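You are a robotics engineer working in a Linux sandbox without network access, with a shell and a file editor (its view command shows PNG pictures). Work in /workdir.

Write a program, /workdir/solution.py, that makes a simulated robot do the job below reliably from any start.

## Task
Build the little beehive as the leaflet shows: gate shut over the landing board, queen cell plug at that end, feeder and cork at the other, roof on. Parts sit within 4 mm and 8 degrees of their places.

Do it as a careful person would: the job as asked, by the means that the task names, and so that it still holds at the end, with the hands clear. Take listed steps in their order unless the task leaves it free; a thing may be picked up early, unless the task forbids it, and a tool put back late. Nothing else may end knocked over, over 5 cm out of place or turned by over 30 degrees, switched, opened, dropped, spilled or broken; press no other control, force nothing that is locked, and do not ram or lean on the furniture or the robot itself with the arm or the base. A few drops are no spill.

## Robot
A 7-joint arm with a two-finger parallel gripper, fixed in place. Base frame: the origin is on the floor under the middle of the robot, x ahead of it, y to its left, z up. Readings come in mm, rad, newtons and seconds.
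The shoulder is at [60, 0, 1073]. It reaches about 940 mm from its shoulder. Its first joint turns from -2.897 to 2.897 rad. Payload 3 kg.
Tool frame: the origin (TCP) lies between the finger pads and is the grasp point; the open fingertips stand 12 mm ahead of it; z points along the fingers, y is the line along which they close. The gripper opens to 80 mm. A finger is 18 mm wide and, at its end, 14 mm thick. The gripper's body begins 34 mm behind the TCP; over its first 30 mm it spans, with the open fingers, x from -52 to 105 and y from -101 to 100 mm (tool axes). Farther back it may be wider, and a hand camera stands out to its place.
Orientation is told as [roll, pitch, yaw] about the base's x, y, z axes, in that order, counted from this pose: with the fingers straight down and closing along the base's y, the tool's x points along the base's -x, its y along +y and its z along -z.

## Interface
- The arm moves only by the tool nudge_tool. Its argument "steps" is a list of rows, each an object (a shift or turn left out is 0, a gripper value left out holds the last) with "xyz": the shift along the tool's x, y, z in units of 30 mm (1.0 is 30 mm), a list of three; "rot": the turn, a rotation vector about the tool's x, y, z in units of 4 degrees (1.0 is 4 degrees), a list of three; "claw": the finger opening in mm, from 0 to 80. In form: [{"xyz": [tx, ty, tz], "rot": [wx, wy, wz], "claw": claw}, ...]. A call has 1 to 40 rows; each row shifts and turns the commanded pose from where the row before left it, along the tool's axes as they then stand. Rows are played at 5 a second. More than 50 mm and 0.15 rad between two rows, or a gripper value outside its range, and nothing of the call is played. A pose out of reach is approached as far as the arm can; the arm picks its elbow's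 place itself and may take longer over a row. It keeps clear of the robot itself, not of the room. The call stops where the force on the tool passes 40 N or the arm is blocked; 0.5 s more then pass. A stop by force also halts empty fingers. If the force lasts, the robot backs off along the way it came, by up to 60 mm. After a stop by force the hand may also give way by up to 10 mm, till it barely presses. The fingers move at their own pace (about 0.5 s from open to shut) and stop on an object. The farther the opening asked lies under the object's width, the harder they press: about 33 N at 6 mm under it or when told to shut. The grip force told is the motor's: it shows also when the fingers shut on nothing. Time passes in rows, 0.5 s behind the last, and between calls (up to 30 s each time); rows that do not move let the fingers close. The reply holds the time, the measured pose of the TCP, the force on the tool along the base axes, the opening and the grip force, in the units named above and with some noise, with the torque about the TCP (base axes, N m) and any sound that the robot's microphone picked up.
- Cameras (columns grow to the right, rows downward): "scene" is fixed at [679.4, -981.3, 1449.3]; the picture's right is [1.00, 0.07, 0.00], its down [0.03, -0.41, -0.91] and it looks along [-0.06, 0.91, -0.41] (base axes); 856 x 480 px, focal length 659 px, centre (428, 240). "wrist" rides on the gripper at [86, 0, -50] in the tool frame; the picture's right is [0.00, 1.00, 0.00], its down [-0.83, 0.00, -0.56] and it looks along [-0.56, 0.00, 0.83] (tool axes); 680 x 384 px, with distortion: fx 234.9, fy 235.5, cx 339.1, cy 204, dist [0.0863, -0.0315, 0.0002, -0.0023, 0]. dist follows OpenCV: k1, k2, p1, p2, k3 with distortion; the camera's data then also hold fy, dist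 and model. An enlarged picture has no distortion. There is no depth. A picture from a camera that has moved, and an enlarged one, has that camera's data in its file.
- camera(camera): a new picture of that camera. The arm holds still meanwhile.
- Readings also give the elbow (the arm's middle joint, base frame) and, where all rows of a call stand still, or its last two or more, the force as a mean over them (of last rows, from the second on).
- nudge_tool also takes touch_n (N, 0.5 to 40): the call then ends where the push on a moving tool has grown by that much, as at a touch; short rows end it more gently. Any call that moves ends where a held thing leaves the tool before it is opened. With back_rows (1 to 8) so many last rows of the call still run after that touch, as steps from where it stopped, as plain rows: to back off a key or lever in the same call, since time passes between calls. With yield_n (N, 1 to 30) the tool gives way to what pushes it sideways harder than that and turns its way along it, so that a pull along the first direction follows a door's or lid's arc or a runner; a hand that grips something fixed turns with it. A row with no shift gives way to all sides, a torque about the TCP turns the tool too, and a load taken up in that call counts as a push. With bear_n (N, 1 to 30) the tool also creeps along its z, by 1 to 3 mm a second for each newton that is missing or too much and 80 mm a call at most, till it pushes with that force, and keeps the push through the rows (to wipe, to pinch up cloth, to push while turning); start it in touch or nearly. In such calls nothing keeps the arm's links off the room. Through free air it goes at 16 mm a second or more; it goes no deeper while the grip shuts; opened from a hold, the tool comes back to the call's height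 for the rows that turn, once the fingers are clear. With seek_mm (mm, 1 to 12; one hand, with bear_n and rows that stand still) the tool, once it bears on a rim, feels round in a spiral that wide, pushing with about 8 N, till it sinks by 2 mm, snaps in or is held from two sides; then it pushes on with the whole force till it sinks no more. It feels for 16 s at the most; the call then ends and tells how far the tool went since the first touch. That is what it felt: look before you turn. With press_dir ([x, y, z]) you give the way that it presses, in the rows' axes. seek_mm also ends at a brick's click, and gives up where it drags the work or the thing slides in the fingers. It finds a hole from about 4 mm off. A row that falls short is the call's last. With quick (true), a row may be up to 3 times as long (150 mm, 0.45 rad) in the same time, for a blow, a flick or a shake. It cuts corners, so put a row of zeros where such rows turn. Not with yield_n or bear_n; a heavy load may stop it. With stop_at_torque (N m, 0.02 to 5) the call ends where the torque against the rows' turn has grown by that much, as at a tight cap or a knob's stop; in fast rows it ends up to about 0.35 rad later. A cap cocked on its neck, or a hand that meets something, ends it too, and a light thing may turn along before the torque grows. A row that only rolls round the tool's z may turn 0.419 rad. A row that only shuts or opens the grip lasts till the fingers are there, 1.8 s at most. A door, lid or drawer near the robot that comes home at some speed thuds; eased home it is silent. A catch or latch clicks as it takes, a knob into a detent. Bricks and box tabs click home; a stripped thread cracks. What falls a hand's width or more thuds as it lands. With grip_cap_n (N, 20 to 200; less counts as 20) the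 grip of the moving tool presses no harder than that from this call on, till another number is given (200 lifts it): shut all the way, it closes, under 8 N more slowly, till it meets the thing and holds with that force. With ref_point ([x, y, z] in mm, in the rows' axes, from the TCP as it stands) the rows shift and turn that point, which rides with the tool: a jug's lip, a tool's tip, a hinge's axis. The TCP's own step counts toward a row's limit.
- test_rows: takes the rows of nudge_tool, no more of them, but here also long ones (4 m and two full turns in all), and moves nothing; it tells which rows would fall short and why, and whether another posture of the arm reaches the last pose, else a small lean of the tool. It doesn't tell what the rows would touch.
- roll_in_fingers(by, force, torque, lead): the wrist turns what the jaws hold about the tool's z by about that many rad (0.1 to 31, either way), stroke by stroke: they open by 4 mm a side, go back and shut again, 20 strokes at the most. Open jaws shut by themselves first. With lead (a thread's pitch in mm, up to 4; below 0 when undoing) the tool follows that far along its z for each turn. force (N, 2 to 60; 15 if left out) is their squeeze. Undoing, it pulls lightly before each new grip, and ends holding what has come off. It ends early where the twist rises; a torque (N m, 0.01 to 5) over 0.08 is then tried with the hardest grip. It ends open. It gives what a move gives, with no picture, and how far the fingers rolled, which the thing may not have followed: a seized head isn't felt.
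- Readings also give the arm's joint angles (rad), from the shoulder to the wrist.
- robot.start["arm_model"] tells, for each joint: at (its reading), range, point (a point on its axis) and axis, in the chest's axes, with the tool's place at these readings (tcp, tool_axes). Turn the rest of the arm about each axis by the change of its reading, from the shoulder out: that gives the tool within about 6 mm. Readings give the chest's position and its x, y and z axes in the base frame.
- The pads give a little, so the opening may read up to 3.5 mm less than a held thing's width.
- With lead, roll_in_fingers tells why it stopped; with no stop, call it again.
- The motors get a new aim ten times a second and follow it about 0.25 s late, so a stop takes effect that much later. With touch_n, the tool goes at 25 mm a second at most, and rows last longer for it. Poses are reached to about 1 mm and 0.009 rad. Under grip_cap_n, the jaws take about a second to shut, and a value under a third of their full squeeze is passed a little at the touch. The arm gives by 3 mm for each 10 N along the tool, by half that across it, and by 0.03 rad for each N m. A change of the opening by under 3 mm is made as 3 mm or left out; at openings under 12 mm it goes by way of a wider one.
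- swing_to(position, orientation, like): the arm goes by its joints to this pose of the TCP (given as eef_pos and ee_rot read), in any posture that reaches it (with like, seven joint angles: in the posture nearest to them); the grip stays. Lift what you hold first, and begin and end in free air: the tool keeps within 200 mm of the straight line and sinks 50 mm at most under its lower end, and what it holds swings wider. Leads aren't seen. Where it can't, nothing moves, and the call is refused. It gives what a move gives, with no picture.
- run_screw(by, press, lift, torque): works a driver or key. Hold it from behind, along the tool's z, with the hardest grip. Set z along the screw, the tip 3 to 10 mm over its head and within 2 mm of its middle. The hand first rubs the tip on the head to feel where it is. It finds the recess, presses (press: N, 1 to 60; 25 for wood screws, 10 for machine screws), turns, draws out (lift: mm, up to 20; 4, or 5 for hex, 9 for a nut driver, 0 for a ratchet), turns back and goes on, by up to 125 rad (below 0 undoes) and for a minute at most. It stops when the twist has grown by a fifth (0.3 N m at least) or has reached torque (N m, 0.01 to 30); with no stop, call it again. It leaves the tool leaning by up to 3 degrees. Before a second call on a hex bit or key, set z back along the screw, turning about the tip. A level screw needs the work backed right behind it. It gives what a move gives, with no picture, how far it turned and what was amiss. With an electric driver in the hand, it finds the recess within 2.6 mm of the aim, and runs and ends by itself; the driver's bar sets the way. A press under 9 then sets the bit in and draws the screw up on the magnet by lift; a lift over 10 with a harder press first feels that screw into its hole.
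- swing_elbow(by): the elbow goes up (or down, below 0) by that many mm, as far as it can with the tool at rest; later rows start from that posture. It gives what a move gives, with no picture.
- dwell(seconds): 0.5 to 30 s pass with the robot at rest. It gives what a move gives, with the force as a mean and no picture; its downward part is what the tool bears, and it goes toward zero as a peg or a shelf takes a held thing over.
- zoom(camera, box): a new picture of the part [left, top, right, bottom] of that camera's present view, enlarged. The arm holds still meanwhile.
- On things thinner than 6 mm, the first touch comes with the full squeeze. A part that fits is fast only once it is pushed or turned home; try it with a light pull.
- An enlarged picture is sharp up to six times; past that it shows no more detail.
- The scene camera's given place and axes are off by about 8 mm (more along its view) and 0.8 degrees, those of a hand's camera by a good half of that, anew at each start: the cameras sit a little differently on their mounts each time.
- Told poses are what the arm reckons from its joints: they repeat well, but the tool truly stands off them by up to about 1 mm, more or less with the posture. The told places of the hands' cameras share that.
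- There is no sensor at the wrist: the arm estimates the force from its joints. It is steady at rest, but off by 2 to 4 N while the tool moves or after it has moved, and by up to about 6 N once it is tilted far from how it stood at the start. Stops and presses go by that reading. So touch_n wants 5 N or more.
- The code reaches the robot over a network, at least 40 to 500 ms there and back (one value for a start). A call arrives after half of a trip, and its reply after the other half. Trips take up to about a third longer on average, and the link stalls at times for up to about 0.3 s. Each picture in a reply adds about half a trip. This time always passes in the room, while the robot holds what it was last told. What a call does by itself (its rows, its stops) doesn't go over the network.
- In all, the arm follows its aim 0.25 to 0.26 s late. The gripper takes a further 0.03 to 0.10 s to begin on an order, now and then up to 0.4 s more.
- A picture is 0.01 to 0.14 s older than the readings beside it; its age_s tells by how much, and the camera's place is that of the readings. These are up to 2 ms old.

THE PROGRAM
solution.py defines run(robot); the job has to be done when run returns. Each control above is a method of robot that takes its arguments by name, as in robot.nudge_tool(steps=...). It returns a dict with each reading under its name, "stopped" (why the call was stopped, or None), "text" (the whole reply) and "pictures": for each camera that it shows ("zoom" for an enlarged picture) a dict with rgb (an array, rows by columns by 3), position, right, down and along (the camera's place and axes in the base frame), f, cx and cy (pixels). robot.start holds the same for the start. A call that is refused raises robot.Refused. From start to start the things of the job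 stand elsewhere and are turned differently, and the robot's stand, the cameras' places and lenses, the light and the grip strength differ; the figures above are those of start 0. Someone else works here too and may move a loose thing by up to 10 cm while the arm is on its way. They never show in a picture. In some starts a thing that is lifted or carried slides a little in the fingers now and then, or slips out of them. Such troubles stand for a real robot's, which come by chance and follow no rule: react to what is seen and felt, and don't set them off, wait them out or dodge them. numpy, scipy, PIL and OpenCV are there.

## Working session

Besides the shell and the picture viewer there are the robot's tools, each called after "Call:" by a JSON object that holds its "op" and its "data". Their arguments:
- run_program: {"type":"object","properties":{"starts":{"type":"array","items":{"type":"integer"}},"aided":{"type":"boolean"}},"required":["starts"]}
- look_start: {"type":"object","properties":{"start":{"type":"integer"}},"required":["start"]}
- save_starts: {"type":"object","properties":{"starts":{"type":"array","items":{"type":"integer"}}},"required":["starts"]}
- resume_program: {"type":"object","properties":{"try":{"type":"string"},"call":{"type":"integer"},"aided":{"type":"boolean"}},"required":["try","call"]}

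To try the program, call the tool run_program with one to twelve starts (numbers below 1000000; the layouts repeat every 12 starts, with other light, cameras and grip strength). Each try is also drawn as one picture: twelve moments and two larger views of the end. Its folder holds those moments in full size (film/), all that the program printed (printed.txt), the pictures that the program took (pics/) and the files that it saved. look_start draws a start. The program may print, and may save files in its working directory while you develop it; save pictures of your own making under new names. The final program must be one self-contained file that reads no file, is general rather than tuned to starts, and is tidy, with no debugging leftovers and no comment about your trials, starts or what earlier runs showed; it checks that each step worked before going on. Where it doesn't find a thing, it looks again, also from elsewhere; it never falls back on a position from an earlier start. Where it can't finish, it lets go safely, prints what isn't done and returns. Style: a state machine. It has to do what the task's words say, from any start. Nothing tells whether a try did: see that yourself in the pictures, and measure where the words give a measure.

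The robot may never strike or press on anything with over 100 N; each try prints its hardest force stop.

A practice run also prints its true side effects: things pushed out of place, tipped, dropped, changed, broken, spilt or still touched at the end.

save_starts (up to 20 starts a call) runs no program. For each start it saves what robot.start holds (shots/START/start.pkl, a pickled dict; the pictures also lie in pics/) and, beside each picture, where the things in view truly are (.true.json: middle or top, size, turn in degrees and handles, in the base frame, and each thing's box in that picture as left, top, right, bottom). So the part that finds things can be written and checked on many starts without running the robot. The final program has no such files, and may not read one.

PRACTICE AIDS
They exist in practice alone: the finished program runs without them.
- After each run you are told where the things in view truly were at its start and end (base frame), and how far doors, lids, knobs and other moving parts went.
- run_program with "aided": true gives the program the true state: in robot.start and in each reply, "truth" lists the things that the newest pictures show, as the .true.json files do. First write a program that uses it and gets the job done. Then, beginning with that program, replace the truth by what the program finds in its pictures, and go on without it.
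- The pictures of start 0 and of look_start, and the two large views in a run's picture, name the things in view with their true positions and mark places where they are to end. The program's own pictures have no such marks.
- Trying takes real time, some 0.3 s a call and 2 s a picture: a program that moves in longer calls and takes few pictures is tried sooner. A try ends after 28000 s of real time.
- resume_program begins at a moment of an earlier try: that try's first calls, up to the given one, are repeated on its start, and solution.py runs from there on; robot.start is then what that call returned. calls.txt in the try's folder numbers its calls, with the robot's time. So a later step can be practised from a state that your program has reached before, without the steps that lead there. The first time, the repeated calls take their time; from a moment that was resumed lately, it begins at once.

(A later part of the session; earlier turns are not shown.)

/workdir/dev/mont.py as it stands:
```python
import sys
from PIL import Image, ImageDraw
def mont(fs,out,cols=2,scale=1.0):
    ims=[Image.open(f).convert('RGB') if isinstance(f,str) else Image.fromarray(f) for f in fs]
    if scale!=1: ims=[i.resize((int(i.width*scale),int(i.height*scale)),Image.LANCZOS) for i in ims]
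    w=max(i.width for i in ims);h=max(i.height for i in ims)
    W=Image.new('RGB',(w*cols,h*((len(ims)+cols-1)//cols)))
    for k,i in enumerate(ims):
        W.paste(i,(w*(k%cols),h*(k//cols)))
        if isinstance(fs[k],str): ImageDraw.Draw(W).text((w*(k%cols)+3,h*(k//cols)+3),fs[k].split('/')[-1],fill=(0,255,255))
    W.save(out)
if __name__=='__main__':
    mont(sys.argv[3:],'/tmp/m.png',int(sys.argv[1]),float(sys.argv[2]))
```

```bash
cd /workdir; for k in 00 01 02 03 04 05 06 07 08 09 10 11; do echo L$k; python3 dev/dry.py dev/L/ck10$k.pkl | grep -v -e ^gate -e ^queen -e ^cork | cut -c1-150; done 2>&1; ./mk "dict(setbacks=3)"
```

```text
L00
feeder 1.0s hive hold 1 cost 1.0 3.5 [774.7   0.   -0.  104.3] [553.4  -0.   -0.  106.4]
first cover 0.5s hive hold 4 cost 4.1 3.5 [666.    0.    0.  126.6] [592.5  -0.   -0.  102.8]
second cover 0.3s hive hold 0 cost 1.1 3.6 [764.3  -0.    0.   23.8] [561.3  -0.1   0.2 106.1]
roof 1.7s drag [-66. -25.   0.] [-75. -29.   0.] [ 12.7 775.5 779.8  -0.   -0.   -0. ]
roof 0.0s hive hold 0 cost 1.4 1.4 [788.4  -0.    0.   53.7] [586.1  -0.   -0.  105.4]
L01
feeder 0.4s hive hold 17 cost 5.3 3.7 [828.6  -0.1  -0.2 -22.9] [649.4   0.3  -0.   89.1]
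first cover 0.4s hive hold 3 cost 3.5 3.5 [655.7   0.    0.  -18.1] [698.8   0.   -0.   85.1]
second cover 0.4s hive hold 1 cost 1.1 3.7 [664.4  -0.    0.  -35.7] [658.4   0.    0.2  86.9]
roof 1.8s drag [-101.  -34.    0.] [-77. -26.   0.] [ 21.  811.9 781.3   0.   -0.2   0. ]
roof 0.0s hive hold 2 cost 3.9 1.6 [825.2   0.1  -0.2  38.9] [684.2   0.2  -0.   87.1]
L02
feeder 1.9s None hold 41 cost 14.4 5.6 [876.3   0.1  -0.5 -74.6] [711.3  -0.   -0.   -8.1]
feeder 1.0s hive hold 1 cost 0.8 3.5 [711.3  -0.   -0.   -8.1] [533.1   0.   -0.   82.2]
first cover 0.2s hive hold 2 cost 5.4 3.5 [643.5   0.    0.  129.8] [577.    0.   -0.   85.3]
second cover 10.3s drag [ 12. -16.   0.] [ 14. -19.   0.] [ 25.9 630.9 767.9  -0.   -0.  -30. ]
second cover 0.4s hive hold 0 cost 1.3 3.6 [634.4   0.    0.   11.7] [541.3   0.    0.2  82.3]
roof 0.0s hive hold 2 cost 2.7 1.6 [812.1   0.1  -0.2  24.7] [566.8   0.2  -0.   82.6]
L03
feeder 0.4s hive hold 6 cost 5.1 3.8 [824.2   0.2  -0.1  60.2] [662.2   0.3   0.1 105.8]
first cover 0.5s hive hold 0 cost 3.1 3.5 [757.8   0.    0.  124.8] [617.2   0.   -0.  107. ]
second cover 13.4s drag [-33. -65.   0.] [-38. -74.   0.] [ 19.8 765.2 767.8  -0.   -0.  -15. ]
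second cover 0.1s hive hold 1 cost 2.8 3.9 [717.5  -0.    0.   30.6] [654.3   0.1  -0.2 106. ]
roof 3.4s drag [-92.   7.   0.] [-89.   7.   0.] [ 11.7 803.1 780.6   0.   -0.1   0. ]
roof 0.0s hive hold 3 cost 3.4 1.6 [806.7  -0.2  -0.1 113.2] [629.5  -0.2  -0.1 106.6]
L04
feeder 0.5s hive hold 0 cost 2.0 3.5 [797.7  -0.   -0.   53.4] [605.1   0.    0.  102.1]
first cover 5.0s None hold 28 cost 7.6 7.8 [721.3  -0.1   0.2  17.9] [697.7   0.1   0.3 -13.7]
first cover 0.5s hive hold 0 cost 1.9 3.5 [654.   -0.   -0.  -14.6] [559.3   0.    0.  103.1]
second cover 0.2s hive hold 3 cost 3.6 3.9 [718.1   0.    0.  -38.7] [592.3   0.   -0.2  99.9]
roof 2.4s drag [-87. -49.   0.] [-38. -21.   0.] [ 10.6 809.6 781.2   0.   -0.2   0. ]
roof 2.1s drag [-57. -21.   0.] [-59. -22.   0.] [  9.8 778.3 779.8   0.   -0.    0. ]
roof 0.1s hive hold 0 cost 2.6 1.4 [796.4   0.    0.  110.4] [571.9   0.    0.  102.8]
L05
feeder 0.6s hive hold 12 cost 3.1 3.7 [802.1  -0.2  -0.1 123.5] [597.7  -0.3  -0.   92.2]
first cover 0.6s hive hold 0 cost 0.9 3.5 [647.5   0.    0.  121.5] [550.8   0.   -0.   92.4]
second cover 14.8s drag [ 13. -55.   0.] [ 15. -63.   0.] [ 28.8 651.1 767.9   0.    0.   90. ]
second cover 0.2s hive hold 0 cost 1.2 3.9 [639.1   0.    0.   34. ] [589.4   0.   -0.2  92.3]
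roof 2.1s drag [-84. -33.   0.] [-59. -23.   0.] [ 14.6 825.5 781.8   0.   -0.3   0. ]
roof 0.0s hive hold 2 cost 3.0 1.6 [824.9   0.   -0.2   7.2] [563.7   0.2   0.   92.4]
L06
feeder 0.4s hive hold 28 cost 9.3 4.5 [833.   -0.5  -0.2 114.2] [652.3  -0.5  -0.1  99.3]
first cover 0.3s hive hold 2 cost 3.5 3.5 [726.2   0.    0.  127.8] [616.8  -0.    0.  104.6]
second cover 13.4s drag [24. 72.  0.] [28. 83.  0.] [ 25.6 683.2 771.1   0.3   0.  120.3]
second cover 0.2s hive hold 8 cost 6.1 3.9 [776.9   0.    0.   17.3] [641.2   0.   -0.2  97.7]
roof 0.0s hive hold 2 cost 4.0 1.6 [830.    0.1  -0.2  27.3] [623.6   0.2   0.  102.1]
L07
feeder 0.6s hive hold 1 cost 1.5 3.5 [793.2   0.   -0.    8.3] [643.8  -0.    0.   89.3]
first cover 0.3s hive hold 24 cost 7.8 3.7 [683.1  -0.2  -0.1 115.9] [597.8  -0.3   0.   86.8]
second cover 9.9s drag [  2. -42.   0.] [  2. -49.   0.] [ 17.  676.6 767.9   0.   -0.   90. ]
second cover 0.2s hive hold 0 cost 1.7 3.8 [667.5  -0.    0.   33.2] [635.6  -0.   -0.2  89.2]
roof 3.1s drag [-75. -21.   0.] [-80. -23.   0.] [ 10.9 787.3 780.6   0.   -0.1   0. ]
roof 0.1s hive hold 0 cost 2.6 1.4 [796.4   0.    0.  -34.4] [609.8  -0.    0.   89.2]
L08
feeder 0.6s hive hold 0 cost 0.8 3.6 [753.8  -0.   -0.   63.1] [727.8  -0.   -0.   17.3]
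first cover 0.3s hive hold 0 cost 1.0 3.5 [664.9  -0.    0.   33.4] [715.3  -0.   -0.   13.7]
second cover 8.3s drag [ 2. 28.  0.] [ 2. 32.  0.] [  0.8 714.9 767.9   0.   -0.    0. ]
second cover 0.4s hive hold 0 cost 3.5 3.8 [717.5   0.    0.  128.1] [725.4  -0.2  -0.1  16.7]
roof 2.8s drag [-92.   9.   0.] [-86.   8.   0.] [  7.4 802.2 780.6   0.   -0.1   0. ]
roof 0.0s hive hold 2 cost 3.6 1.7 [809.2  -0.2  -0.1 -63.3] [718.4   0.1  -0.2  14.7]
L09
feeder 1.8s None hold 137 cost 15.8 6.0 [883.1   0.   -0.5 -61.6] [761.1   0.   -0.3  10.5]
feeder 0.7s hive hold 1 cost 0.9 3.5 [761.1   0.   -0.   10.5] [575.    0.    0.   94.2]
first cover 0.3s hive hold 2 cost 3.5 3.5 [622.3  -0.    0.   44.5] [530.8   0.    0.   97.3]
second cover 0.4s hive hold 0 cost 4.3 3.9 [649.3   0.    0.  123. ] [566.8   0.   -0.2  94.3]
roof 1.8s drag [-50.  49.   0.] [-42.  42.   0.] [-35.3 798.2 780.5   0.   -0.1   0. ]
roof 1.5s drag [-14.  14.   0.] [-16.  16.   0.] [-34.8 751.5 779.8  -0.   -0.   -0. ]
roof 0.1s hive hold 1 cost 1.6 1.4 [790.8  -0.   -0.   79.9] [541.1   0.    0.   94.5]
L10
feeder 0.3s hive hold 17 cost 5.6 3.8 [837.8  -0.1  -0.2 -18.6] [692.8   0.3   0.1 107.3]
first cover 4.2s drag [-35.   7.   0.] [-41.   8.   0.] [  6.1 743.9 767.8   0.   -0.    0. ]
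first cover 1.2s None hold 8 cost 6.8 12.2 [685.7   0.    0.  124.9] [788.8   0.   -0.   86.3]
first cover 0.3s hive hold 4 cost 4.8 3.5 [787.8   0.   -0.   87.7] [634.1   0.   -0.  104.2]
second cover NO DRAG [] [764.99 247.61 747.94]
roof 2.3s drag [-99.  -4.   0.] [-84.  -3.   0.] [ 11.8 805.4 781.2   0.   -0.2   0. ]
roof 0.0s hive hold 2 cost 2.8 1.7 [815.4   0.1  -0.2  34.4] [653.1   0.2   0.1 106.1]
L11
feeder 2.2s None hold 30 cost 9.1 5.6 [830.2  -0.1  -0.2  70.3] [724.4  -0.   -0.   -7.4]
feeder 0.9s hive hold 0 cost 0.8 3.5 [724.4  -0.   -0.   -7.4] [554.7  -0.    0.   83.5]
first cover 0.6s hive hold 0 cost 1.8 3.5 [686.4   0.    0.  120.8] [601.3  -0.    0.   84. ]
second cover 0.3s hive hold 0 cost 1.2 3.6 [741.7   0.    0.   17.4] [562.8   0.    0.2  83.6]
roof 2.5s drag [-111.  -13.    0.] [-62.  -8.   0.] [ 17.7 824.5 781.8  -0.   -0.3  -0. ]
roof 1.7s drag [-60.  -6.   0.] [-60.  -6.   0.] [ 18.3 777.9 779.8  -0.   -0.   -0. ]
roof 0.0s hive hold 2 cost 2.9 1.6 [800.    0.2  -0.1  67.5] [588.5   0.2  -0.   83.9]
2114 solution.py
```

Call:
{"op": "run_program", "data": {"starts": [60,61,62,63,64,65,66,67,68,69,70,71]}}

```text
start 60: the program ran to its end; ended at 1091 s after 664 calls; force stops 0; side effects: hive cork is still touched; picture: runs/023_start60/film.png
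truly, at the start (base frame, mm): hive floor middle [561.0, 330.0, 816.0], turned 138.0 degrees; notched side wall middle [385.0, 442.0, 790.0], turned -45.0 degrees; notched side wall middle [435.0, 491.0, 790.0], turned -45.0 degrees; blue end wall middle [484.0, 541.0, 804.0], turned -45.0 degrees; entrance wall middle [322.0, 378.0, 804.0], turned -45.0 degrees; wax frame middle [212.0, 516.0, 782.0], turned -45.0 degrees; wax frame middle [258.0, 562.0, 782.0], turned -45.0 degrees; wax frame middle [304.0, 608.0, 782.0], turned -45.0 degrees; red feeder middle [578.0, 576.0, 782.0], turned 152.0 degrees; entrance gate middle [546.0, 170.0, 758.0], turned 125.0 degrees; cover board middle [752.0, 325.0, 748.0], turned 49.0 degrees; cover board middle [733.0, 103.0, 748.0], turned -43.0 degrees; queen cell plug middle [624.0, 75.0, 750.0], turned 152.0 degrees; cork stopper middle [697.0, 4.0, 773.0], turned -45.0 degrees; hive roof middle [891.0, 187.0, 766.0], turned -114.0 degrees
truly, at the end (base frame, mm): hive floor middle [562.0, 331.0, 816.0], turned 138.0 degrees; notched side wall middle [602.0, 276.0, 814.0], turned -132.0 degrees; blue end wall middle [504.0, 264.0, 828.0], turned -42.0 degrees; entrance wall middle [604.0, 378.0, 828.0], turned 138.0 degrees; wax frame middle [543.0, 309.0, 820.0], turned -42.0 degrees; cover board middle [534.0, 297.0, 864.0], turned 138.0 degrees; cover board middle [572.0, 343.0, 864.0], turned -42.0 degrees; queen cell plug middle [572.0, 343.0, 865.0], turned -144.0 degrees; cork stopper middle [535.0, 300.0, 927.0], turned 48.0 degrees; hive roof middle [891.0, 187.0, 766.0], turned -114.0 degrees; leaflet middle [789.0, 600.0, 873.0], turned -50.0 degrees
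Not done: cork, roof - there is no place to set the cork down

start 61: the program ran to its end; ended at 475 s after 255 calls; force stops 0; side effects: none; picture: runs/023_start61/film.png
truly, at the start (base frame, mm): hive floor middle [546.0, 502.0, 816.0], turned 133.0 degrees; notched side wall middle [315.0, 513.0, 790.0], turned -45.0 degrees; notched side wall middle [364.0, 562.0, 790.0], turned -45.0 degrees; blue end wall middle [414.0, 612.0, 804.0], turned -45.0 degrees; entrance wall middle [251.0, 449.0, 804.0], turned -45.0 degrees; wax frame middle [141.0, 587.0, 782.0], turned -45.0 degrees; wax frame middle [187.0, 633.0, 782.0], turned -45.0 degrees; wax frame middle [233.0, 679.0, 782.0], turned -45.0 degrees; red feeder middle [361.0, 796.0, 782.0], turned 46.0 degrees; entrance gate middle [422.0, 303.0, 745.0], turned 102.0 degrees; cover board middle [604.0, 321.0, 748.0], turned 12.0 degrees; cover board middle [713.0, 121.0, 748.0], turned -25.0 degrees; queen cell plug middle [504.0, 255.0, 750.0], turned -117.0 degrees; cork stopper middle [626.0, 74.0, 773.0], turned -45.0 degrees; hive roof middle [890.0, 319.0, 766.0], turned -120.0 degrees
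truly, at the end (base frame, mm): hive floor middle [546.0, 502.0, 816.0], turned 133.0 degrees; notched side wall middle [491.0, 540.0, 814.0], turned -137.0 degrees; notched side wall middle [580.0, 444.0, 814.0], turned 43.0 degrees; blue end wall middle [482.0, 441.0, 828.0], turned -47.0 degrees; entrance wall middle [593.0, 545.0, 828.0], turned 133.0 degrees; wax frame middle [141.0, 587.0, 782.0], turned -45.0 degrees; wax frame middle [187.0, 633.0, 782.0], turned -45.0 degrees; wax frame middle [233.0, 679.0, 782.0], turned -45.0 degrees; red feeder middle [361.0, 796.0, 782.0], turned 46.0 degrees; cover board middle [604.0, 321.0, 748.0], turned 12.0 degrees; cover board middle [713.0, 121.0, 748.0], turned -25.0 degrees; queen cell plug middle [504.0, 255.0, 750.0], turned -117.0 degrees; cork stopper middle [626.0, 74.0, 773.0], turned -45.0 degrees; hive roof middle [890.0, 319.0, 766.0], turned -120.0 degrees
Not done: gate, first frame, second frame, third frame, feeder, first cover, second cover, queen cell plug, cork, roof - there is no room to look from

start 62: the program ran to its end; ended at 1189 s after 627 calls; force stops 0; side effects: none; picture: runs/023_start62/film.png
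truly, at the start (base frame, mm): hive floor middle [491.0, 392.0, 816.0], turned 125.0 degrees; notched side wall middle [315.0, 513.0, 790.0], turned -45.0 degrees; notched side wall middle [364.0, 562.0, 790.0], turned -45.0 degrees; blue end wall middle [414.0, 612.0, 804.0], turned -45.0 degrees; entrance wall middle [251.0, 449.0, 804.0], turned -45.0 degrees; wax frame middle [141.0, 587.0, 782.0], turned -45.0 degrees; wax frame middle [187.0, 633.0, 782.0], turned -45.0 degrees; wax frame middle [233.0, 679.0, 782.0], turned -45.0 degrees; red feeder middle [367.0, 839.0, 782.0], turned 175.0 degrees; entrance gate middle [410.0, 208.0, 745.0], turned -123.0 degrees; cover board middle [629.0, 274.0, 748.0], turned -144.0 degrees; cover board middle [680.0, 106.0, 748.0], turned 138.0 degrees; queen cell plug middle [497.0, 175.0, 750.0], turned 105.0 degrees; cork stopper middle [626.0, 74.0, 773.0], turned -45.0 degrees; hive roof middle [836.0, 241.0, 766.0], turned 42.0 degrees
truly, at the end (base frame, mm): hive floor middle [494.0, 394.0, 816.0], turned 125.0 degrees; notched side wall middle [520.0, 332.0, 814.0], turned -145.0 degrees; blue end wall middle [421.0, 342.0, 828.0], turned -55.0 degrees; entrance wall middle [545.0, 431.0, 828.0], turned 125.0 degrees; cover board middle [457.0, 369.0, 864.0], turned -55.0 degrees; cover board middle [506.0, 403.0, 864.0], turned 125.0 degrees; queen cell plug middle [506.0, 403.0, 865.0], turned -142.0 degrees; cork stopper middle [626.0, 74.0, 773.0], turned -45.0 degrees; hive roof middle [836.0, 241.0, 766.0], turned 42.0 degrees
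Not done: queen cell plug, cork, roof - the plug is not in sight

start 63: the program ran to its end; ended at 1047 s after 641 calls; force stops 0; side effects: hive cell is still touched; picture: runs/023_start63/film.png
truly, at the start (base frame, mm): hive floor middle [593.0, 309.0, 816.0], turned -43.0 degrees; notched side wall middle [421.0, 407.0, 790.0], turned -45.0 degrees; notched side wall middle [470.0, 456.0, 790.0], turned -45.0 degrees; blue end wall middle [520.0, 506.0, 804.0], turned -45.0 degrees; entrance wall middle [357.0, 343.0, 804.0], turned -45.0 degrees; wax frame middle [247.0, 481.0, 782.0], turned -45.0 degrees; wax frame middle [293.0, 527.0, 782.0], turned -45.0 degrees; wax frame middle [339.0, 573.0, 782.0], turned -45.0 degrees; red feeder middle [521.0, 683.0, 782.0], turned -63.0 degrees; entrance gate middle [676.0, 123.0, 745.0], turned 54.0 degrees; cover board middle [780.0, 259.0, 748.0], turned 47.0 degrees; cover board middle [817.0, 43.0, 748.0], turned -52.0 degrees; queen cell plug middle [534.0, 156.0, 750.0], turned 77.0 degrees; cork stopper middle [732.0, -32.0, 773.0], turned -45.0 degrees; hive roof middle [917.0, 177.0, 766.0], turned -54.0 degrees
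truly, at the end (base frame, mm): hive floor middle [592.0, 309.0, 816.0], turned -43.0 degrees; notched side wall middle [651.0, 276.0, 814.0], turned -133.0 degrees; notched side wall middle [555.0, 366.0, 814.0], turned -133.0 degrees; blue end wall middle [653.0, 374.0, 828.0], turned 137.0 degrees; entrance wall middle [549.0, 263.0, 828.0], turned -43.0 degrees; entrance gate middle [540.0, 254.0, 809.0], turned -43.0 degrees; cover board middle [622.0, 342.0, 864.0], turned 137.0 degrees; cover board middle [584.0, 299.0, 864.0], turned -43.0 degrees; queen cell plug middle [583.0, 301.0, 911.0], turned -145.0 degrees; cork stopper middle [732.0, -32.0, 773.0], turned -45.0 degrees; hive roof middle [918.0, 175.0, 766.0], turned -53.0 degrees; leaflet middle [817.0, 549.0, 873.0], turned -43.0 degrees
Not done: queen cell plug, cork, roof - the queen cell plug does not go in

start 64: the program ran to its end; ended at 920 s after 730 calls; force stops 0; side effects: hive cork is still touched; picture: runs/023_start64/film.png
truly, at the start (base frame, mm): hive floor middle [522.0, 311.0, 816.0], turned -43.0 degrees; notched side wall middle [385.0, 442.0, 790.0], turned -45.0 degrees; notched side wall middle [435.0, 491.0, 790.0], turned -45.0 degrees; blue end wall middle [484.0, 541.0, 804.0], turned -45.0 degrees; entrance wall middle [322.0, 378.0, 804.0], turned -45.0 degrees; wax frame middle [212.0, 516.0, 782.0], turned -45.0 degrees; wax frame middle [258.0, 562.0, 782.0], turned -45.0 degrees; wax frame middle [304.0, 608.0, 782.0], turned -45.0 degrees; red feeder middle [389.0, 726.0, 782.0], turned 120.0 degrees; entrance gate middle [552.0, 142.0, 785.0], turned -45.0 degrees; cover board middle [693.0, 244.0, 748.0], turned 40.0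 degrees; cover board middle [758.0, 42.0, 748.0], turned -37.0 degrees; queen cell plug middle [578.0, 189.0, 750.0], turned -175.0 degrees; cork stopper middle [697.0, 4.0, 773.0], turned -45.0 degrees; hive roof middle [924.0, 161.0, 766.0], turned -60.0 degrees
truly, at the end (base frame, mm): hive floor middle [522.0, 311.0, 816.0], turned -43.0 degrees; notched side wall middle [581.0, 277.0, 814.0], turned -133.0 degrees; notched side wall middle [484.0, 366.0, 814.0], turned 47.0 degrees; blue end wall middle [582.0, 376.0, 828.0], turned -43.0 degrees; entrance wall middle [479.0, 264.0, 828.0], turned -43.0 degrees; red feeder middle [563.0, 354.0, 820.0], turned 137.0 degrees; entrance gate middle [471.0, 255.0, 809.0], turned -43.0 degrees; cover board middle [513.0, 300.0, 864.0], turned 137.0 degrees; cover board middle [553.0, 343.0, 864.0], turned 137.0 degrees; queen cell plug middle [513.0, 299.0, 865.0], turned -39.0 degrees; cork stopper middle [551.0, 338.0, 930.0], turned -43.0 degrees; hive roof middle [924.0, 161.0, 766.0], turned -60.0 degrees; leaflet middle [766.0, 556.0, 873.0], turned -55.0 degrees
Not done: cork, roof - there is no place to set the cork down

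start 65: the program ran to its end; ended at 750 s after 394 calls; force stops 0; side effects: none; picture: runs/023_start65/film.png
truly, at the start (base frame, mm): hive floor middle [471.0, 363.0, 816.0], turned -46.0 degrees; notched side wall middle [350.0, 477.0, 790.0], turned -45.0 degrees; notched side wall middle [400.0, 527.0, 790.0], turned -45.0 degrees; blue end wall middle [449.0, 576.0, 804.0], turned -45.0 degrees; entrance wall middle [286.0, 414.0, 804.0], turned -45.0 degrees; wax frame middle [177.0, 552.0, 782.0], turned -45.0 degrees; wax frame middle [223.0, 598.0, 782.0], turned -45.0 degrees; wax frame middle [269.0, 643.0, 782.0], turned -45.0 degrees; red feeder middle [381.0, 735.0, 782.0], turned -171.0 degrees; entrance gate middle [589.0, 206.0, 745.0], turned 115.0 degrees; cover board middle [630.0, 315.0, 748.0], turned 58.0 degrees; cover board middle [688.0, 156.0, 748.0], turned -45.0 degrees; queen cell plug middle [575.0, 85.0, 750.0], turned -136.0 degrees; cork stopper middle [661.0, 39.0, 773.0], turned -45.0 degrees; hive roof middle [905.0, 221.0, 766.0], turned 21.0 degrees
truly, at the end (base frame, mm): hive floor middle [460.0, 365.0, 816.0], turned -42.0 degrees; notched side wall middle [519.0, 332.0, 814.0], turned -132.0 degrees; notched side wall middle [420.0, 420.0, 814.0], turned 48.0 degrees; blue end wall middle [518.0, 432.0, 828.0], turned -42.0 degrees; entrance wall middle [418.0, 318.0, 828.0], turned -42.0 degrees; wax frame middle [177.0, 552.0, 782.0], turned -45.0 degrees; wax frame middle [223.0, 598.0, 782.0], turned -45.0 degrees; wax frame middle [269.0, 643.0, 782.0], turned -45.0 degrees; red feeder middle [381.0, 735.0, 782.0], turned -171.0 degrees; entrance gate middle [589.0, 206.0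, 745.0], turned 115.0 degrees; cover board middle [630.0, 315.0, 748.0], turned 58.0 degrees; cover board middle [688.0, 156.0, 748.0], turned -45.0 degrees; queen cell plug middle [575.0, 85.0, 750.0], turned -136.0 degrees; cork stopper middle [661.0, 39.0, 773.0], turned -45.0 degrees; hive roof middle [905.0, 221.0, 766.0], turned 21.0 degrees; leaflet middle [678.0, 597.0, 873.0], turned -43.0 degrees
Not done: gate, first frame, second frame, third frame, feeder, first cover, second cover, queen cell plug, cork, roof - there is no grip on the gate

start 66: the program ran to its end; ended at 1237 s after 752 calls; force stops 0; side effects: hive cork is still touched; picture: runs/023_start66/film.png
truly, at the start (base frame, mm): hive floor middle [538.0, 376.0, 816.0], turned -39.0 degrees; notched side wall middle [385.0, 513.0, 790.0], turned -45.0 degrees; notched side wall middle [435.0, 562.0, 790.0], turned -45.0 degrees; blue end wall middle [484.0, 612.0, 804.0], turned -45.0 degrees; entrance wall middle [322.0, 449.0, 804.0], turned -45.0 degrees; wax frame middle [212.0, 587.0, 782.0], turned -45.0 degrees; wax frame middle [258.0, 633.0, 782.0], turned -45.0 degrees; wax frame middle [304.0, 679.0, 782.0], turned -45.0 degrees; red feeder middle [400.0, 771.0, 782.0], turned -179.0 degrees; entrance gate middle [449.0, 237.0, 745.0], turned 88.0 degrees; cover board middle [674.0, 297.0, 748.0], turned 48.0 degrees; cover board middle [762.0, 104.0, 748.0], turned -45.0 degrees; queen cell plug middle [609.0, 148.0, 750.0], turned -95.0 degrees; cork stopper middle [697.0, 74.0, 773.0], turned -45.0 degrees; hive roof middle [851.0, 246.0, 766.0], turned 45.0 degrees
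truly, at the end (base frame, mm): hive floor middle [539.0, 377.0, 816.0], turned -40.0 degrees; notched side wall middle [599.0, 346.0, 814.0], turned -130.0 degrees; notched side wall middle [498.0, 430.0, 814.0], turned -130.0 degrees; blue end wall middle [595.0, 445.0, 828.0], turned -40.0 degrees; entrance wall middle [499.0, 328.0, 828.0], turned -40.0 degrees; red feeder middle [577.0, 423.0, 820.0], turned 140.0 degrees; entrance gate middle [491.0, 318.0, 809.0], turned -40.0 degrees; cover board middle [568.0, 412.0, 864.0], turned 140.0 degrees; cover board middle [532.0, 366.0, 864.0], turned -40.0 degrees; queen cell plug middle [531.0, 366.0, 865.0], turned -142.0 degrees; cork stopper middle [566.0, 406.0, 931.0], turned -44.0 degrees; hive roof middle [851.0, 246.0, 766.0], turned 45.0 degrees; leaflet middle [885.0, 557.0, 873.0], turned -50.0 degrees
Not done: cork, roof - there is no place to set the cork down

start 67: the program ran to its end; ended at 999 s after 614 calls; force stops 0; side effects: hive cork is still touched; picture: runs/023_start67/film.png
truly, at the start (base frame, mm): hive floor middle [576.0, 298.0, 816.0], turned -61.0 degrees; notched side wall middle [421.0, 407.0, 790.0], turned -45.0 degrees; notched side wall middle [470.0, 456.0, 790.0], turned -45.0 degrees; blue end wall middle [520.0, 506.0, 804.0], turned -45.0 degrees; entrance wall middle [357.0, 343.0, 804.0], turned -45.0 degrees; wax frame middle [247.0, 481.0, 782.0], turned -45.0 degrees; wax frame middle [293.0, 527.0, 782.0], turned -45.0 degrees; wax frame middle [339.0, 573.0, 782.0], turned -45.0 degrees; red feeder middle [420.0, 707.0, 782.0], turned -109.0 degrees; entrance gate middle [433.0, 188.0, 745.0], turned -115.0 degrees; cover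 board middle [708.0, 199.0, 748.0], turned 47.0 degrees; cover board middle [754.0, 49.0, 748.0], turned -58.0 degrees; queen cell plug middle [560.0, 97.0, 750.0], turned -119.0 degrees; cork stopper middle [732.0, -32.0, 773.0], turned -45.0 degrees; hive roof middle [907.0, 164.0, 766.0], turned 156.0 degrees
truly, at the end (base frame, mm): hive floor middle [576.0, 296.0, 816.0], turned -61.0 degrees; notched side wall middle [621.0, 246.0, 814.0], turned 29.0 degrees; notched side wall middle [557.0, 361.0, 814.0], turned -151.0 degrees; blue end wall middle [654.0, 339.0, 828.0], turned -61.0 degrees; entrance wall middle [521.0, 266.0, 828.0], turned -61.0 degrees; wax frame middle [602.0, 311.0, 820.0], turned -61.0 degrees; red feeder middle [628.0, 325.0, 820.0], turned -61.0 degrees; entrance gate middle [510.0, 260.0, 809.0], turned -61.0 degrees; cover board middle [615.0, 318.0, 864.0], turned 119.0 degrees; cover board middle [562.0, 289.0, 864.0], turned -61.0 degrees; queen cell plug middle [562.0, 289.0, 865.0], turned 168.0 degrees; cork stopper middle [615.0, 315.0, 929.0], turned 55.0 degrees; hive roof middle [907.0, 164.0, 766.0], turned 156.0 degrees; leaflet middle [763.0, 546.0, 873.0], turned -31.0 degrees
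Not done: cork, roof - there is no place to set the cork down

start 68: the program ran to its end; ended at 530 s after 301 calls; force stops 0; side effects: none; picture: runs/023_start68/film.png
truly, at the start (base frame, mm): hive floor middle [663.0, 384.0, 816.0], turned -134.0 degrees; notched side wall middle [421.0, 407.0, 790.0], turned -45.0 degrees; notched side wall middle [470.0, 456.0, 790.0], turned -45.0 degrees; blue end wall middle [520.0, 506.0, 804.0], turned -45.0 degrees; entrance wall middle [357.0, 343.0, 804.0], turned -45.0 degrees; wax frame middle [247.0, 481.0, 782.0], turned -45.0 degrees; wax frame middle [293.0, 527.0, 782.0], turned -45.0 degrees; wax frame middle [339.0, 573.0, 782.0], turned -45.0 degrees; red feeder middle [419.0, 663.0, 782.0], turned 125.0 degrees; entrance gate middle [513.0, 227.0, 745.0], turned -40.0 degrees; cover board middle [706.0, 157.0, 748.0], turned 47.0 degrees; cover board middle [774.0, 11.0, 748.0], turned -49.0 degrees; queen cell plug middle [591.0, 157.0, 750.0], turned -166.0 degrees; cork stopper middle [732.0, -32.0, 773.0], turned -45.0 degrees; hive roof middle [928.0, 114.0, 766.0], turned -55.0 degrees
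truly, at the end (base frame, mm): hive floor middle [664.0, 384.0, 816.0], turned -134.0 degrees; notched side wall middle [629.0, 326.0, 814.0], turned -44.0 degrees; notched side wall middle [721.0, 421.0, 814.0], turned -44.0 degrees; blue end wall middle [728.0, 323.0, 828.0], turned -134.0 degrees; entrance wall middle [618.0, 428.0, 828.0], turned -134.0 degrees; wax frame middle [644.0, 407.0, 820.0], turned -134.0 degrees; wax frame middle [293.0, 527.0, 782.0], turned -45.0 degrees; wax frame middle [339.0, 573.0, 782.0], turned -45.0 degrees; red feeder middle [419.0, 663.0, 782.0], turned 125.0 degrees; cover board middle [706.0, 157.0, 748.0], turned 47.0 degrees; cover board middle [774.0, 11.0, 748.0], turned -49.0 degrees; queen cell plug middle [591.0, 157.0, 750.0], turned -166.0 degrees; cork stopper middle [732.0, -32.0, 773.0], turned -45.0 degrees; hive roof middle [928.0, 114.0, 766.0], turned -55.0 degrees
Not done: first frame, second frame, third frame, feeder, first cover, second cover, queen cell plug, cork, roof - the frame is not in sight

start 69: the program ran to its end; ended at 1100 s after 600 calls; force stops 0; side effects: hive cork is still touched; picture: runs/023_start69/film.png
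truly, at the start (base frame, mm): hive floor middle [586.0, -35.0, 816.0], turned -89.0 degrees; notched side wall middle [585.0, 140.0, 790.0], turned -90.0 degrees; notched side wall middle [655.0, 140.0, 790.0], turned -90.0 degrees; blue end wall middle [725.0, 140.0, 804.0], turned -90.0 degrees; entrance wall middle [495.0, 140.0, 804.0], turned -90.0 degrees; wax frame middle [515.0, 315.0, 782.0], turned -90.0 degrees; wax frame middle [580.0, 315.0, 782.0], turned -90.0 degrees; wax frame middle [645.0, 315.0, 782.0], turned -90.0 degrees; red feeder middle [878.0, 373.0, 782.0], turned -34.0 degrees; entrance gate middle [561.0, -196.0, 745.0], turned 130.0 degrees; cover board middle [665.0, -212.0, 748.0], turned 24.0 degrees; cover board middle [575.0, -397.0, 748.0], turned -95.0 degrees; queen cell plug middle [523.0, -280.0, 750.0], turned 121.0 degrees; cork stopper middle [495.0, -390.0, 773.0], turned -90.0 degrees; hive roof middle [759.0, -495.0, 766.0], turned 45.0 degrees
truly, at the end (base frame, mm): hive floor middle [586.0, -36.0, 816.0], turned -89.0 degrees; notched side wall middle [602.0, -101.0, 814.0], turned -179.0 degrees; notched side wall middle [600.0, 31.0, 814.0], turned 1.0 degrees; blue end wall middle [675.0, -34.0, 828.0], turned -89.0 degrees; entrance wall middle [522.0, -37.0, 828.0], turned -89.0 degrees; red feeder middle [646.0, -35.0, 820.0], turned 91.0 degrees; entrance gate middle [510.0, -38.0, 809.0], turned -89.0 degrees; cover board middle [572.0, -37.0, 864.0], turned 91.0 degrees; cover board middle [630.0, -34.0, 864.0], turned -89.0 degrees; queen cell plug middle [572.0, -37.0, 865.0], turned -152.0 degrees; cork stopper middle [630.0, -34.0, 926.0], turned -89.0 degrees; hive roof middle [721.0, -559.0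, 766.0], turned 46.0 degrees; leaflet middle [952.0, 63.0, 873.0], turned -80.0 degrees
Not done: cork, roof - there is no place to set the cork down

start 70: the program ran to its end; ended at 385 s after 262 calls; force stops 1, the hardest at 40 N; side effects: none; picture: runs/023_start70/film.png
truly, at the start (base frame, mm): hive floor middle [618.0, 310.0, 816.0], turned -44.0 degrees; notched side wall middle [456.0, 442.0, 790.0], turned -45.0 degrees; notched side wall middle [506.0, 491.0, 790.0], turned -45.0 degrees; blue end wall middle [555.0, 541.0, 804.0], turned -45.0 degrees; entrance wall middle [392.0, 378.0, 804.0], turned -45.0 degrees; wax frame middle [283.0, 516.0, 782.0], turned -45.0 degrees; wax frame middle [329.0, 562.0, 782.0], turned -45.0 degrees; wax frame middle [375.0, 608.0, 782.0], turned -45.0 degrees; red feeder middle [543.0, 712.0, 782.0], turned -143.0 degrees; entrance gate middle [511.0, 184.0, 745.0], turned -64.0 degrees; cover board middle [765.0, 247.0, 748.0], turned 48.0 degrees; cover board middle [799.0, 79.0, 748.0], turned -45.0 degrees; queen cell plug middle [645.0, 98.0, 750.0], turned 123.0 degrees; cork stopper middle [767.0, 4.0, 773.0], turned -45.0 degrees; hive roof middle [922.0, 180.0, 766.0], turned 47.0 degrees
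truly, at the end (base frame, mm): hive floor middle [670.0, 373.0, 816.0], turned -39.0 degrees; notched side wall middle [645.0, 316.0, 814.0], turned -146.0 degrees; notched side wall middle [506.0, 491.0, 790.0], turned -45.0 degrees; blue end wall middle [555.0, 541.0, 804.0], turned -45.0 degrees; entrance wall middle [392.0, 378.0, 804.0], turned -45.0 degrees; wax frame middle [283.0, 516.0, 782.0], turned -45.0 degrees; wax frame middle [329.0, 562.0, 782.0], turned -45.0 degrees; wax frame middle [375.0, 608.0, 782.0], turned -45.0 degrees; red feeder middle [543.0, 712.0, 782.0], turned -143.0 degrees; entrance gate middle [511.0, 184.0, 745.0], turned -64.0 degrees; cover board middle [765.0, 247.0, 748.0], turned 48.0 degrees; cover board middle [799.0, 79.0, 748.0], turned -45.0 degrees; queen cell plug middle [645.0, 98.0, 750.0], turned 123.0 degrees; cork stopper middle [767.0, 4.0, 773.0], turned -45.0 degrees; hive roof middle [922.0, 180.0, 766.0], turned 47.0 degrees
Not done: first side wall, second side wall, entrance wall, blue wall, gate, first frame, second frame, third frame, feeder, first cover, second cover, queen cell plug, cork, roof - the side is not in sight

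start 71: the program ran to its end; ended at 907 s after 636 calls; force stops 0; side effects: hive cork is still touched; picture: runs/023_start71/film.png
truly, at the start (base frame, mm): hive floor middle [491.0, 423.0, 816.0], turned 128.0 degrees; notched side wall middle [350.0, 548.0, 790.0], turned -45.0 degrees; notched side wall middle [400.0, 598.0, 790.0], turned -45.0 degrees; blue end wall middle [449.0, 647.0, 804.0], turned -45.0 degrees; entrance wall middle [286.0, 484.0, 804.0], turned -45.0 degrees; wax frame middle [177.0, 622.0, 782.0], turned -45.0 degrees; wax frame middle [223.0, 668.0, 782.0], turned -45.0 degrees; wax frame middle [269.0, 714.0, 782.0], turned -45.0 degrees; red feeder middle [398.0, 769.0, 782.0], turned 137.0 degrees; entrance gate middle [576.0, 292.0, 745.0], turned 117.0 degrees; cover board middle [696.0, 382.0, 748.0], turned 48.0 degrees; cover board middle [723.0, 175.0, 748.0], turned -45.0 degrees; queen cell plug middle [578.0, 191.0, 750.0], turned -31.0 degrees; cork stopper middle [661.0, 110.0, 773.0], turned -45.0 degrees; hive roof middle [913.0, 274.0, 766.0], turned 87.0 degrees
truly, at the end (base frame, mm): hive floor middle [494.0, 423.0, 816.0], turned 129.0 degrees; notched side wall middle [442.0, 465.0, 814.0], turned -141.0 degrees; notched side wall middle [524.0, 362.0, 814.0], turned -141.0 degrees; blue end wall middle [424.0, 367.0, 828.0], turned -51.0 degrees; entrance wall middle [544.0, 462.0, 828.0], turned 129.0 degrees; wax frame middle [471.0, 404.0, 820.0], turned -51.0 degrees; red feeder middle [449.0, 385.0, 820.0], turned 129.0 degrees; cover board middle [460.0, 395.0, 864.0], turned 129.0 degrees; cover board middle [505.0, 430.0, 864.0], turned -51.0 degrees; queen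 cell plug middle [506.0, 430.0, 865.0], turned -128.0 degrees; cork stopper middle [461.0, 391.0, 930.0], turned -4.0 degrees; hive roof middle [913.0, 274.0, 766.0], turned 87.0 degrees; leaflet middle [714.0, 706.0, 873.0], turned -49.0 degrees
Not done: cork, roof - there is no place to set the cork down
```

```bash
cd /workdir
n=$(grep -n "STATE grasp cork" runs/023_start60/log.txt | head -1 | cut -d: -f1); tail -n +$((n-6)) runs/023_start60/log.txt | cut -c1-220 | head -70
```

```text
[483 1065s] STATE locate cork
[485 1069s]   elbow [ 0.32  0.65 -0.45  1.63  0.49  1.18  0.46] [ 3. 58. -9.]
[486 1069s]   elbow [ 0.21  0.62 -0.31  1.64  0.39  1.15  0.51] [ 2. 39. -4.]
[489 1073s]   sight cork 1.0 [ 0.18  0.52 -1.35  0.39 -0.54 -3.1 ]
[489 1073s] STATE plan cork
[490 1075s]   route hold [  0.     0.    14.5  -46.59 173.87   0.  ] tool polar [  0.34 635.75 785.28  -0.    -0.01 -18.67] berth cover [ 32.14 557.97 886.83   0.    -0.01  45.48]
[490 1075s] STATE grasp cork
[492 1077s]   elbow [ 0.25  0.56 -0.26  1.89  0.2   0.7   0.2 ] [-1. 36. -3.]
[493 1078s]   elbow [ 0.25  0.56 -0.26  1.89  0.2   0.7   0.2 ] [ 0. 36. -3.]
[494 1078s]   sight cork 0.88 [-0.18  0.   -0.28  0.34  0.16  0.33]
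[497 1082s]   gap 19.6
[498 1083s] STATE carry cork
[499 1088s] STATE insert cork
[501 1090s]   SLID
[501 1090s]   line 50 miss [2.72 2.21] [ 1.25  1.27  1.34  4.99 -8.12 -0.44] merit 0.56 grip [ 0.64  0.06  0.6  -0.03 -9.28  0.03] anchor 0.85 [-0.5  -0.48  0.03]
[503 1093s]   line 50 miss [0.46 0.57] [ 0.17  0.4  -0.42  0.79 -1.44  0.34] merit 0.55 grip [ 0.62  0.1   0.6   0.06 -9.2   0.1 ] anchor 0.87 [ 0.11 -0.06  0.04]
[505 1096s]   line 14 miss [0.13 0.75] [-0.15 -0.74  0.06  0.18 -0.35 -0.23] merit 0.53 grip [ 0.53  0.07  0.68 -0.09 -9.42  0.08] anchor 0.80 [ 0.13 -0.05 -0.01]
[507 1098s]   line 14 miss [0.33 0.1 ] [ 0.32  0.09  0.1   0.04 -0.03  0.  ] merit 0.53 grip [ 0.58  0.09  0.71  0.05 -9.73 -0.13] anchor 0.78 [-0.41 -0.05 -0.03]
[509 1100s]   line 14 miss [0.33 0.14] [ 0.32  0.11  0.13 -0.    0.1  -0.24] merit 0.55 grip [ 0.61  0.08  0.67 -0.01 -9.59  0.1 ] anchor 0.78 [-0.04  0.05  0.01]
[511 1103s]   line 14 miss [0.34 0.14] [ 0.3   0.1   0.14 -0.02  0.04  0.37] merit 0.54 grip [ 0.57  0.11  0.71  0.06 -9.62  0.02] anchor 0.81 [ 0.56 -0.18 -0.01]
[513 1105s]   line 14 miss [0.12 0.3 ] [ 0.11 -0.29  0.04  0.12  0.12 -0.25] merit 0.53 grip [ 0.56  0.06  0.71 -0.11 -9.65  0.13] anchor 0.80 [-0.27  0.26 -0.03]
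[514 1108s]   stop: stopped in row 3: the force on the tool changed by as much as was asked; the commanded pose now lies on the row's line, as far along as the tool got [-0.2  1.4  2.3]
[514 1108s]   off [ 32.13 559.32 884.59  -0.12   0.11  45.4 ] [  1.35  -0.56 -10.54   0.12  -0.07   0.01] [222.  65. 157.] [ 0.49  0.34  0.1   2.09 -0.2   0.85 -0.63]
[514 1108s]   down (0, 0) height 7.6 [-0.2  1.4  2.3]
[517 1111s]   line 14 miss [0.55 0.72] [-0.54  0.73  0.29 -0.37 -0.17  0.29] merit 0.53 grip [ 0.58  0.11  0.65  0.03 -9.36  0.1 ] anchor 0.81 [0.29 0.   0.02]
[519 1114s]   line 14 miss [0.13 0.15] [ 0.09 -0.14 -0.7   0.09 -0.11  0.22] merit 0.56 grip [ 0.55  0.12  0.69  0.09 -9.48 -0.09] anchor 0.80 [-0.29  0.16 -0.02]
[520 1117s]   stop: stopped in row 6: the force on the tool changed by as much as was asked; the commanded pose now lies on the row's line, as far along as the tool got [-1.6  2.6  3.2]
[520 1117s]   off [ 32.15 559.75 884.48  -0.11   0.11  45.61] [  0.88  -1.56 -10.41   0.15  -0.02   0.07] [223.  64. 158.] [ 0.48  0.34  0.1   2.08 -0.19  0.84 -0.63]
[520 1117s]   down (0.7, 0) height 7.4 [-1.6  2.6  3.2]
[523 1120s]   line 14 miss [2.55 0.04] [-2.16  0.12 -0.14 -0.86  2.14  0.14] merit 0.48 grip [ 0.87  0.02  0.13 -0.24 -7.06 -0.14] anchor 0.78 [-0.12 -0.36  0.08]
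[525 1123s]   line 14 miss [0.51 0.4 ] [-0.45  0.38  0.04 -0.07  0.2  -0.22] merit 0.47 grip [ 0.74  0.05  0.29 -0.   -7.56 -0.03] anchor 0.77 [ 0.15  0.12 -0.09]
[527 1125s]   line 14 miss [0.71 0.37] [-0.59  0.34  0.11 -0.14  0.48 -0.46] merit 0.47 grip [ 0.77  0.04  0.22 -0.1  -7.29  0.2 ] anchor 0.75 [-0.   -0.04  0.01]
[529 1128s]   line 14 miss [0.57 0.14] [ 0.45 -0.13  0.1   0.07 -0.62  0.17] merit 0.44 grip [ 0.72  0.08  0.31  0.07 -7.66  0.06] anchor 0.74 [-0.02 -0.1  -0.  ]
[531 1130s]   line 14 miss [0.35 0.15] [ 0.38 -0.14  0.05 -0.03  0.25 -0.02] merit 0.43 grip [ 0.72  0.04  0.3  -0.09 -7.54  0.16] anchor 0.78 [-0.28  0.02  0.09]
[532 1133s]   stop: stopped in row 6: the force on the tool changed by as much as was asked; the commanded pose now lies on the row's line, as far along as the tool got [-1.   1.3  3. ]
[532 1133s]   off [ 32.12 559.2  884.07  -0.09   0.09  45.75] [  0.51  -0.34 -10.45   0.06  -0.06   0.06] [228.  63. 159.] [ 0.47  0.33  0.11  2.11 -0.18  0.81 -0.65]
[532 1133s]   down (-0.7, 0) height 7.4 [-1.   1.3  3. ]
[535 1137s]   line 14 miss [1.4  0.28] [-1.1  -0.13  0.28 -0.79  1.61  0.17] merit 0.32 grip [ 1.28  0.06 -0.34 -0.23 -5.54 -0.02] anchor 0.72 [0.13 0.29 0.01]
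[537 1139s]   line 14 miss [0.43 0.31] [-0.37 -0.23  0.26 -0.34  0.19 -0.22] merit 0.30 grip [ 1.26  0.09 -0.33 -0.06 -5.59  0.03] anchor 0.86 [0.07 0.14 0.01]
[539 1142s]   line 14 miss [0.17 0.08] [-0.19 -0.09  0.11  0.28 -0.37 -0.21] merit 0.30 grip [ 1.16  0.07 -0.21 -0.07 -5.97  0.01] anchor 0.86 [-0.08  0.03  0.  ]
[540 1144s]   stop: stopped in row 3: the force on the tool changed by as much as was asked; the commanded pose now lies on the row's line, as far along as the tool got [-0.4  0.9  1.6]
[540 1144s]   off [ 32.21 558.84 883.52  -0.07   0.06  45.34] [  0.88  -0.47 -10.94   0.06  -0.01   0.03] [234.  60. 160.] [ 0.46  0.31  0.12  2.13 -0.15  0.77 -0.67]
[540 1144s]   down (0, 0.7) height 8.0 [-0.4  0.9  1.6]
[543 1147s]   SLID
[543 1147s]   line 14 miss [0.8  0.66] [ 1.3   0.91 -1.32 -2.24  4.63  0.04] merit 0.50 grip [-1.28  0.18  0.73 -0.65 -0.82  0.2 ] anchor 0.82 [0.15 0.04 0.03]
[545 1149s]   line 14 miss [0.36 0.15] [ 0.48  0.16  0.27 -0.19  1.13  0.12] merit 0.48 grip [-1.33  0.03  0.78 -0.81 -0.79  0.14] anchor 0.64 [-0.12  0.    0.  ]
[547 1152s]   line 14 miss [0.35 0.13] [ 0.4   0.14  0.18 -0.37  0.68 -0.31] merit 0.45 grip [-1.36  0.04  0.81 -0.87 -0.81  0.26] anchor 0.67 [-0.04  0.08 -0.17]
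[549 1155s]   line 14 miss [1.09 0.28] [-0.96 -0.19 -0.48 -0.11  0.39  0.7 ] merit 0.46 grip [-1.32  0.09  0.76 -0.7  -0.76  0.05] anchor 0.57 [-0.   -0.53 -0.3 ]
[551 1157s]   line 14 miss [0.29 0.29] [-0.29 -0.25 -0.1   0.13 -0.37  0.5 ] merit 0.47 grip [-1.32  0.03  0.79 -0.7  -0.84 -0.09] anchor 0.54 [ 0.04 -0.14 -0.16]
[552 1159s]   stop: stopped in row 4: the force on the tool changed by as much as was asked; the commanded pose now lies on the row's line, as far along as the tool got [-0.4  2.   2.1]
[552 1159s]   off [ 31.9  557.94 884.69  -0.01  -0.01  45.66] [ -0.32  -1.02 -10.6    0.11  -0.05   0.04] [251.  54. 164.] [ 0.42  0.29  0.14  2.19 -0.09  0.66 -0.73]
[552 1159s]   down (0, -0.7) height 7.6 [-0.4  2.   2.1]
[555 1163s]   line 14 miss [0.45 0.79] [ 0.45  0.75 -0.88 -0.16  0.48 -0.59] merit 0.48 grip [-1.45  0.05  0.82 -0.7  -0.64  0.12] anchor 0.65 [-0.2   0.52  0.36]
[557 1166s]   line 14 miss [0.16 0.23] [-0.16 -0.2   0.25 -0.04 -0.18 -0.17] merit 0.45 grip [-1.42  0.02  0.79 -0.66 -0.6   0.33] anchor 0.60 [ 0.34 -0.3  -0.12]
[558 1168s]   stop: stopped in row 4: the force on the tool changed by as much as was asked; the commanded pose now lies on the row's line, as far along as the tool got [-0.3  1.9  2. ]
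[558 1168s]   off [ 32.02 558.83 884.51  -0.01  -0.01  45.53] [  0.21  -0.91 -10.48   0.09  -0.     0.03] [250.  54. 164.] [ 0.42  0.29  0.14  2.19 -0.09  0.66 -0.73]
[558 1168s]   down (1.3, 0) height 7.5 [-0.3  1.9  2. ]
[561 1171s]   line 14 miss [0.85 0.17] [ 0.76  0.09 -0.19  0.04 -0.11 -0.74] merit 0.45 grip [-1.46  0.06  0.81 -0.76 -0.57  0.39] anchor 0.73 [-0.26  0.73  0.5 ]
[563 1173s]   line 14 miss [0.22 0.68] [-0.16  0.66 -0.22  0.06  0.25  0.13] merit 0.46 grip [-1.41  0.16  0.77 -0.51 -0.5   0.07] anchor 0.76 [ 0.11  0.02 -0.05]
[565 1176s]   line 14 miss [0.14 0.11] [ 0.16  0.05 -0.06  0.25  0.33 -0.17] merit 0.45 grip [-1.45  0.09  0.79 -0.72 -0.51  0.33] anchor 0.75 [ 0.04 -0.12  0.05]
[566 1178s]   stop: stopped in row 4: the force on the tool changed by as much as was asked; the commanded pose now lies on the row's line, as far along as the tool got [-0.8  1.2  3.3]
[566 1178s]   off [ 31.94 556.17 884.77  -0.01   0.    46.11] [ -0.24  -0.98 -10.13   0.42  -0.29   0.07] [251.  55. 164.] [ 0.41  0.28  0.14  2.2  -0.09  0.65 -0.74]
[566 1178s]   down (-1.3, 0) height 7.1 [-0.8  1.2  3.3]
[569 1182s]   line 14 miss [0.21 0.71] [-0.16 -0.63 -0.7  -0.16 -0.03  0.57] merit 0.45 grip [-1.44 -0.05  0.78 -1.02 -0.56  0.26] anchor 0.60 [ 0.02 -0.37 -0.28]
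[571 1184s]   line 14 miss [0.06 0.3 ] [-0.02  0.29  0.29 -0.45 -0.19  0.53] merit 0.47 grip [-1.49  0.03  0.83 -0.71 -0.55  0.13] anchor 0.61 [-0.07 -0.14 -0.33]
[573 1187s]   line 14 miss [0.91 0.51] [-0.9  -0.51  0.9   0.07 -0.01 -0.06] merit 0.46 grip [-1.47 -0.02  0.8  -0.79 -0.54  0.33] anchor 0.52 [ 0.6  -0.7   0.05]
[575 1190s]   line 14 miss [1.12 0.57] [-1.09 -0.57  0.02  0.21 -0.    0.23] merit 0.45 grip [-1.47 -0.03  0.82 -0.91 -0.61  0.11] anchor 0.51 [ 0.11 -0.18 -0.06]
[577 1192s]   line 14 miss [0.19 0.32] [ 0.18 -0.32  0.21  0.15  0.08 -0.18] merit 0.46 grip [-1.38 -0.    0.73 -0.93 -0.51  0.2 ] anchor 0.54 [0.26 0.14 0.32]
[578 1195s]   stop: stopped in row 6: the force on the tool changed by as much as was asked; the commanded pose now lies on the row's line, as far along as the tool got [-0.2  1.4  1.7]
[578 1195s]   off [ 32.21 558.08 883.95  -0.01  -0.01  45.4 ] [ -0.05  -1.07 -10.34   0.12  -0.01   0.03] [250.  54. 163.] [ 0.42  0.29  0.15  2.19 -0.09  0.66 -0.72]
```

```bash
cd /workdir; ls runs/023_start60/ | grep cork | head -12; python3 dev/mont.py 2 0.9 runs/023_start60/pics/{489,494,501,505}_zoom.png runs/023_start60/v501*.jpg runs/023_start60/v505*.jpg
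```

```text
v489_sight_cork.jpg
v494_sight_cork.jpg
v501_line_cork.jpg
v503_line_cork.jpg
v505_line_cork.jpg
v507_line_cork.jpg
v509_line_cork.jpg
v511_line_cork.jpg
v513_line_cork.jpg
v517_line_cork.jpg
v519_line_cork.jpg
v523_line_cork.jpgTraceback (most recent call last):
  File "/workdir/dev/mont.py", line 13, in <module>
    mont(sys.argv[3:],'/tmp/m.png',int(sys.argv[1]),float(sys.argv[2]))
    ~~~~^^^^^^^^^^^^^^^^^^^^^^^^^^^^^^^^^^^^^^^^^^^^^^^^^^^^^^^^^^^^^^^
  File "/workdir/dev/mont.py", line 4, in mont
    ims=[Image.open(f).convert('RGB') if isinstance(f,str) else Image.fromarray(f) for f in fs]
         ~~~~~~~~~~^^^
    fp = builtins.open(filename, "rb")
FileNotFoundError: [Errno 2] No such file or directory: 'runs/023_start60/pics/489_zoom.png'
```

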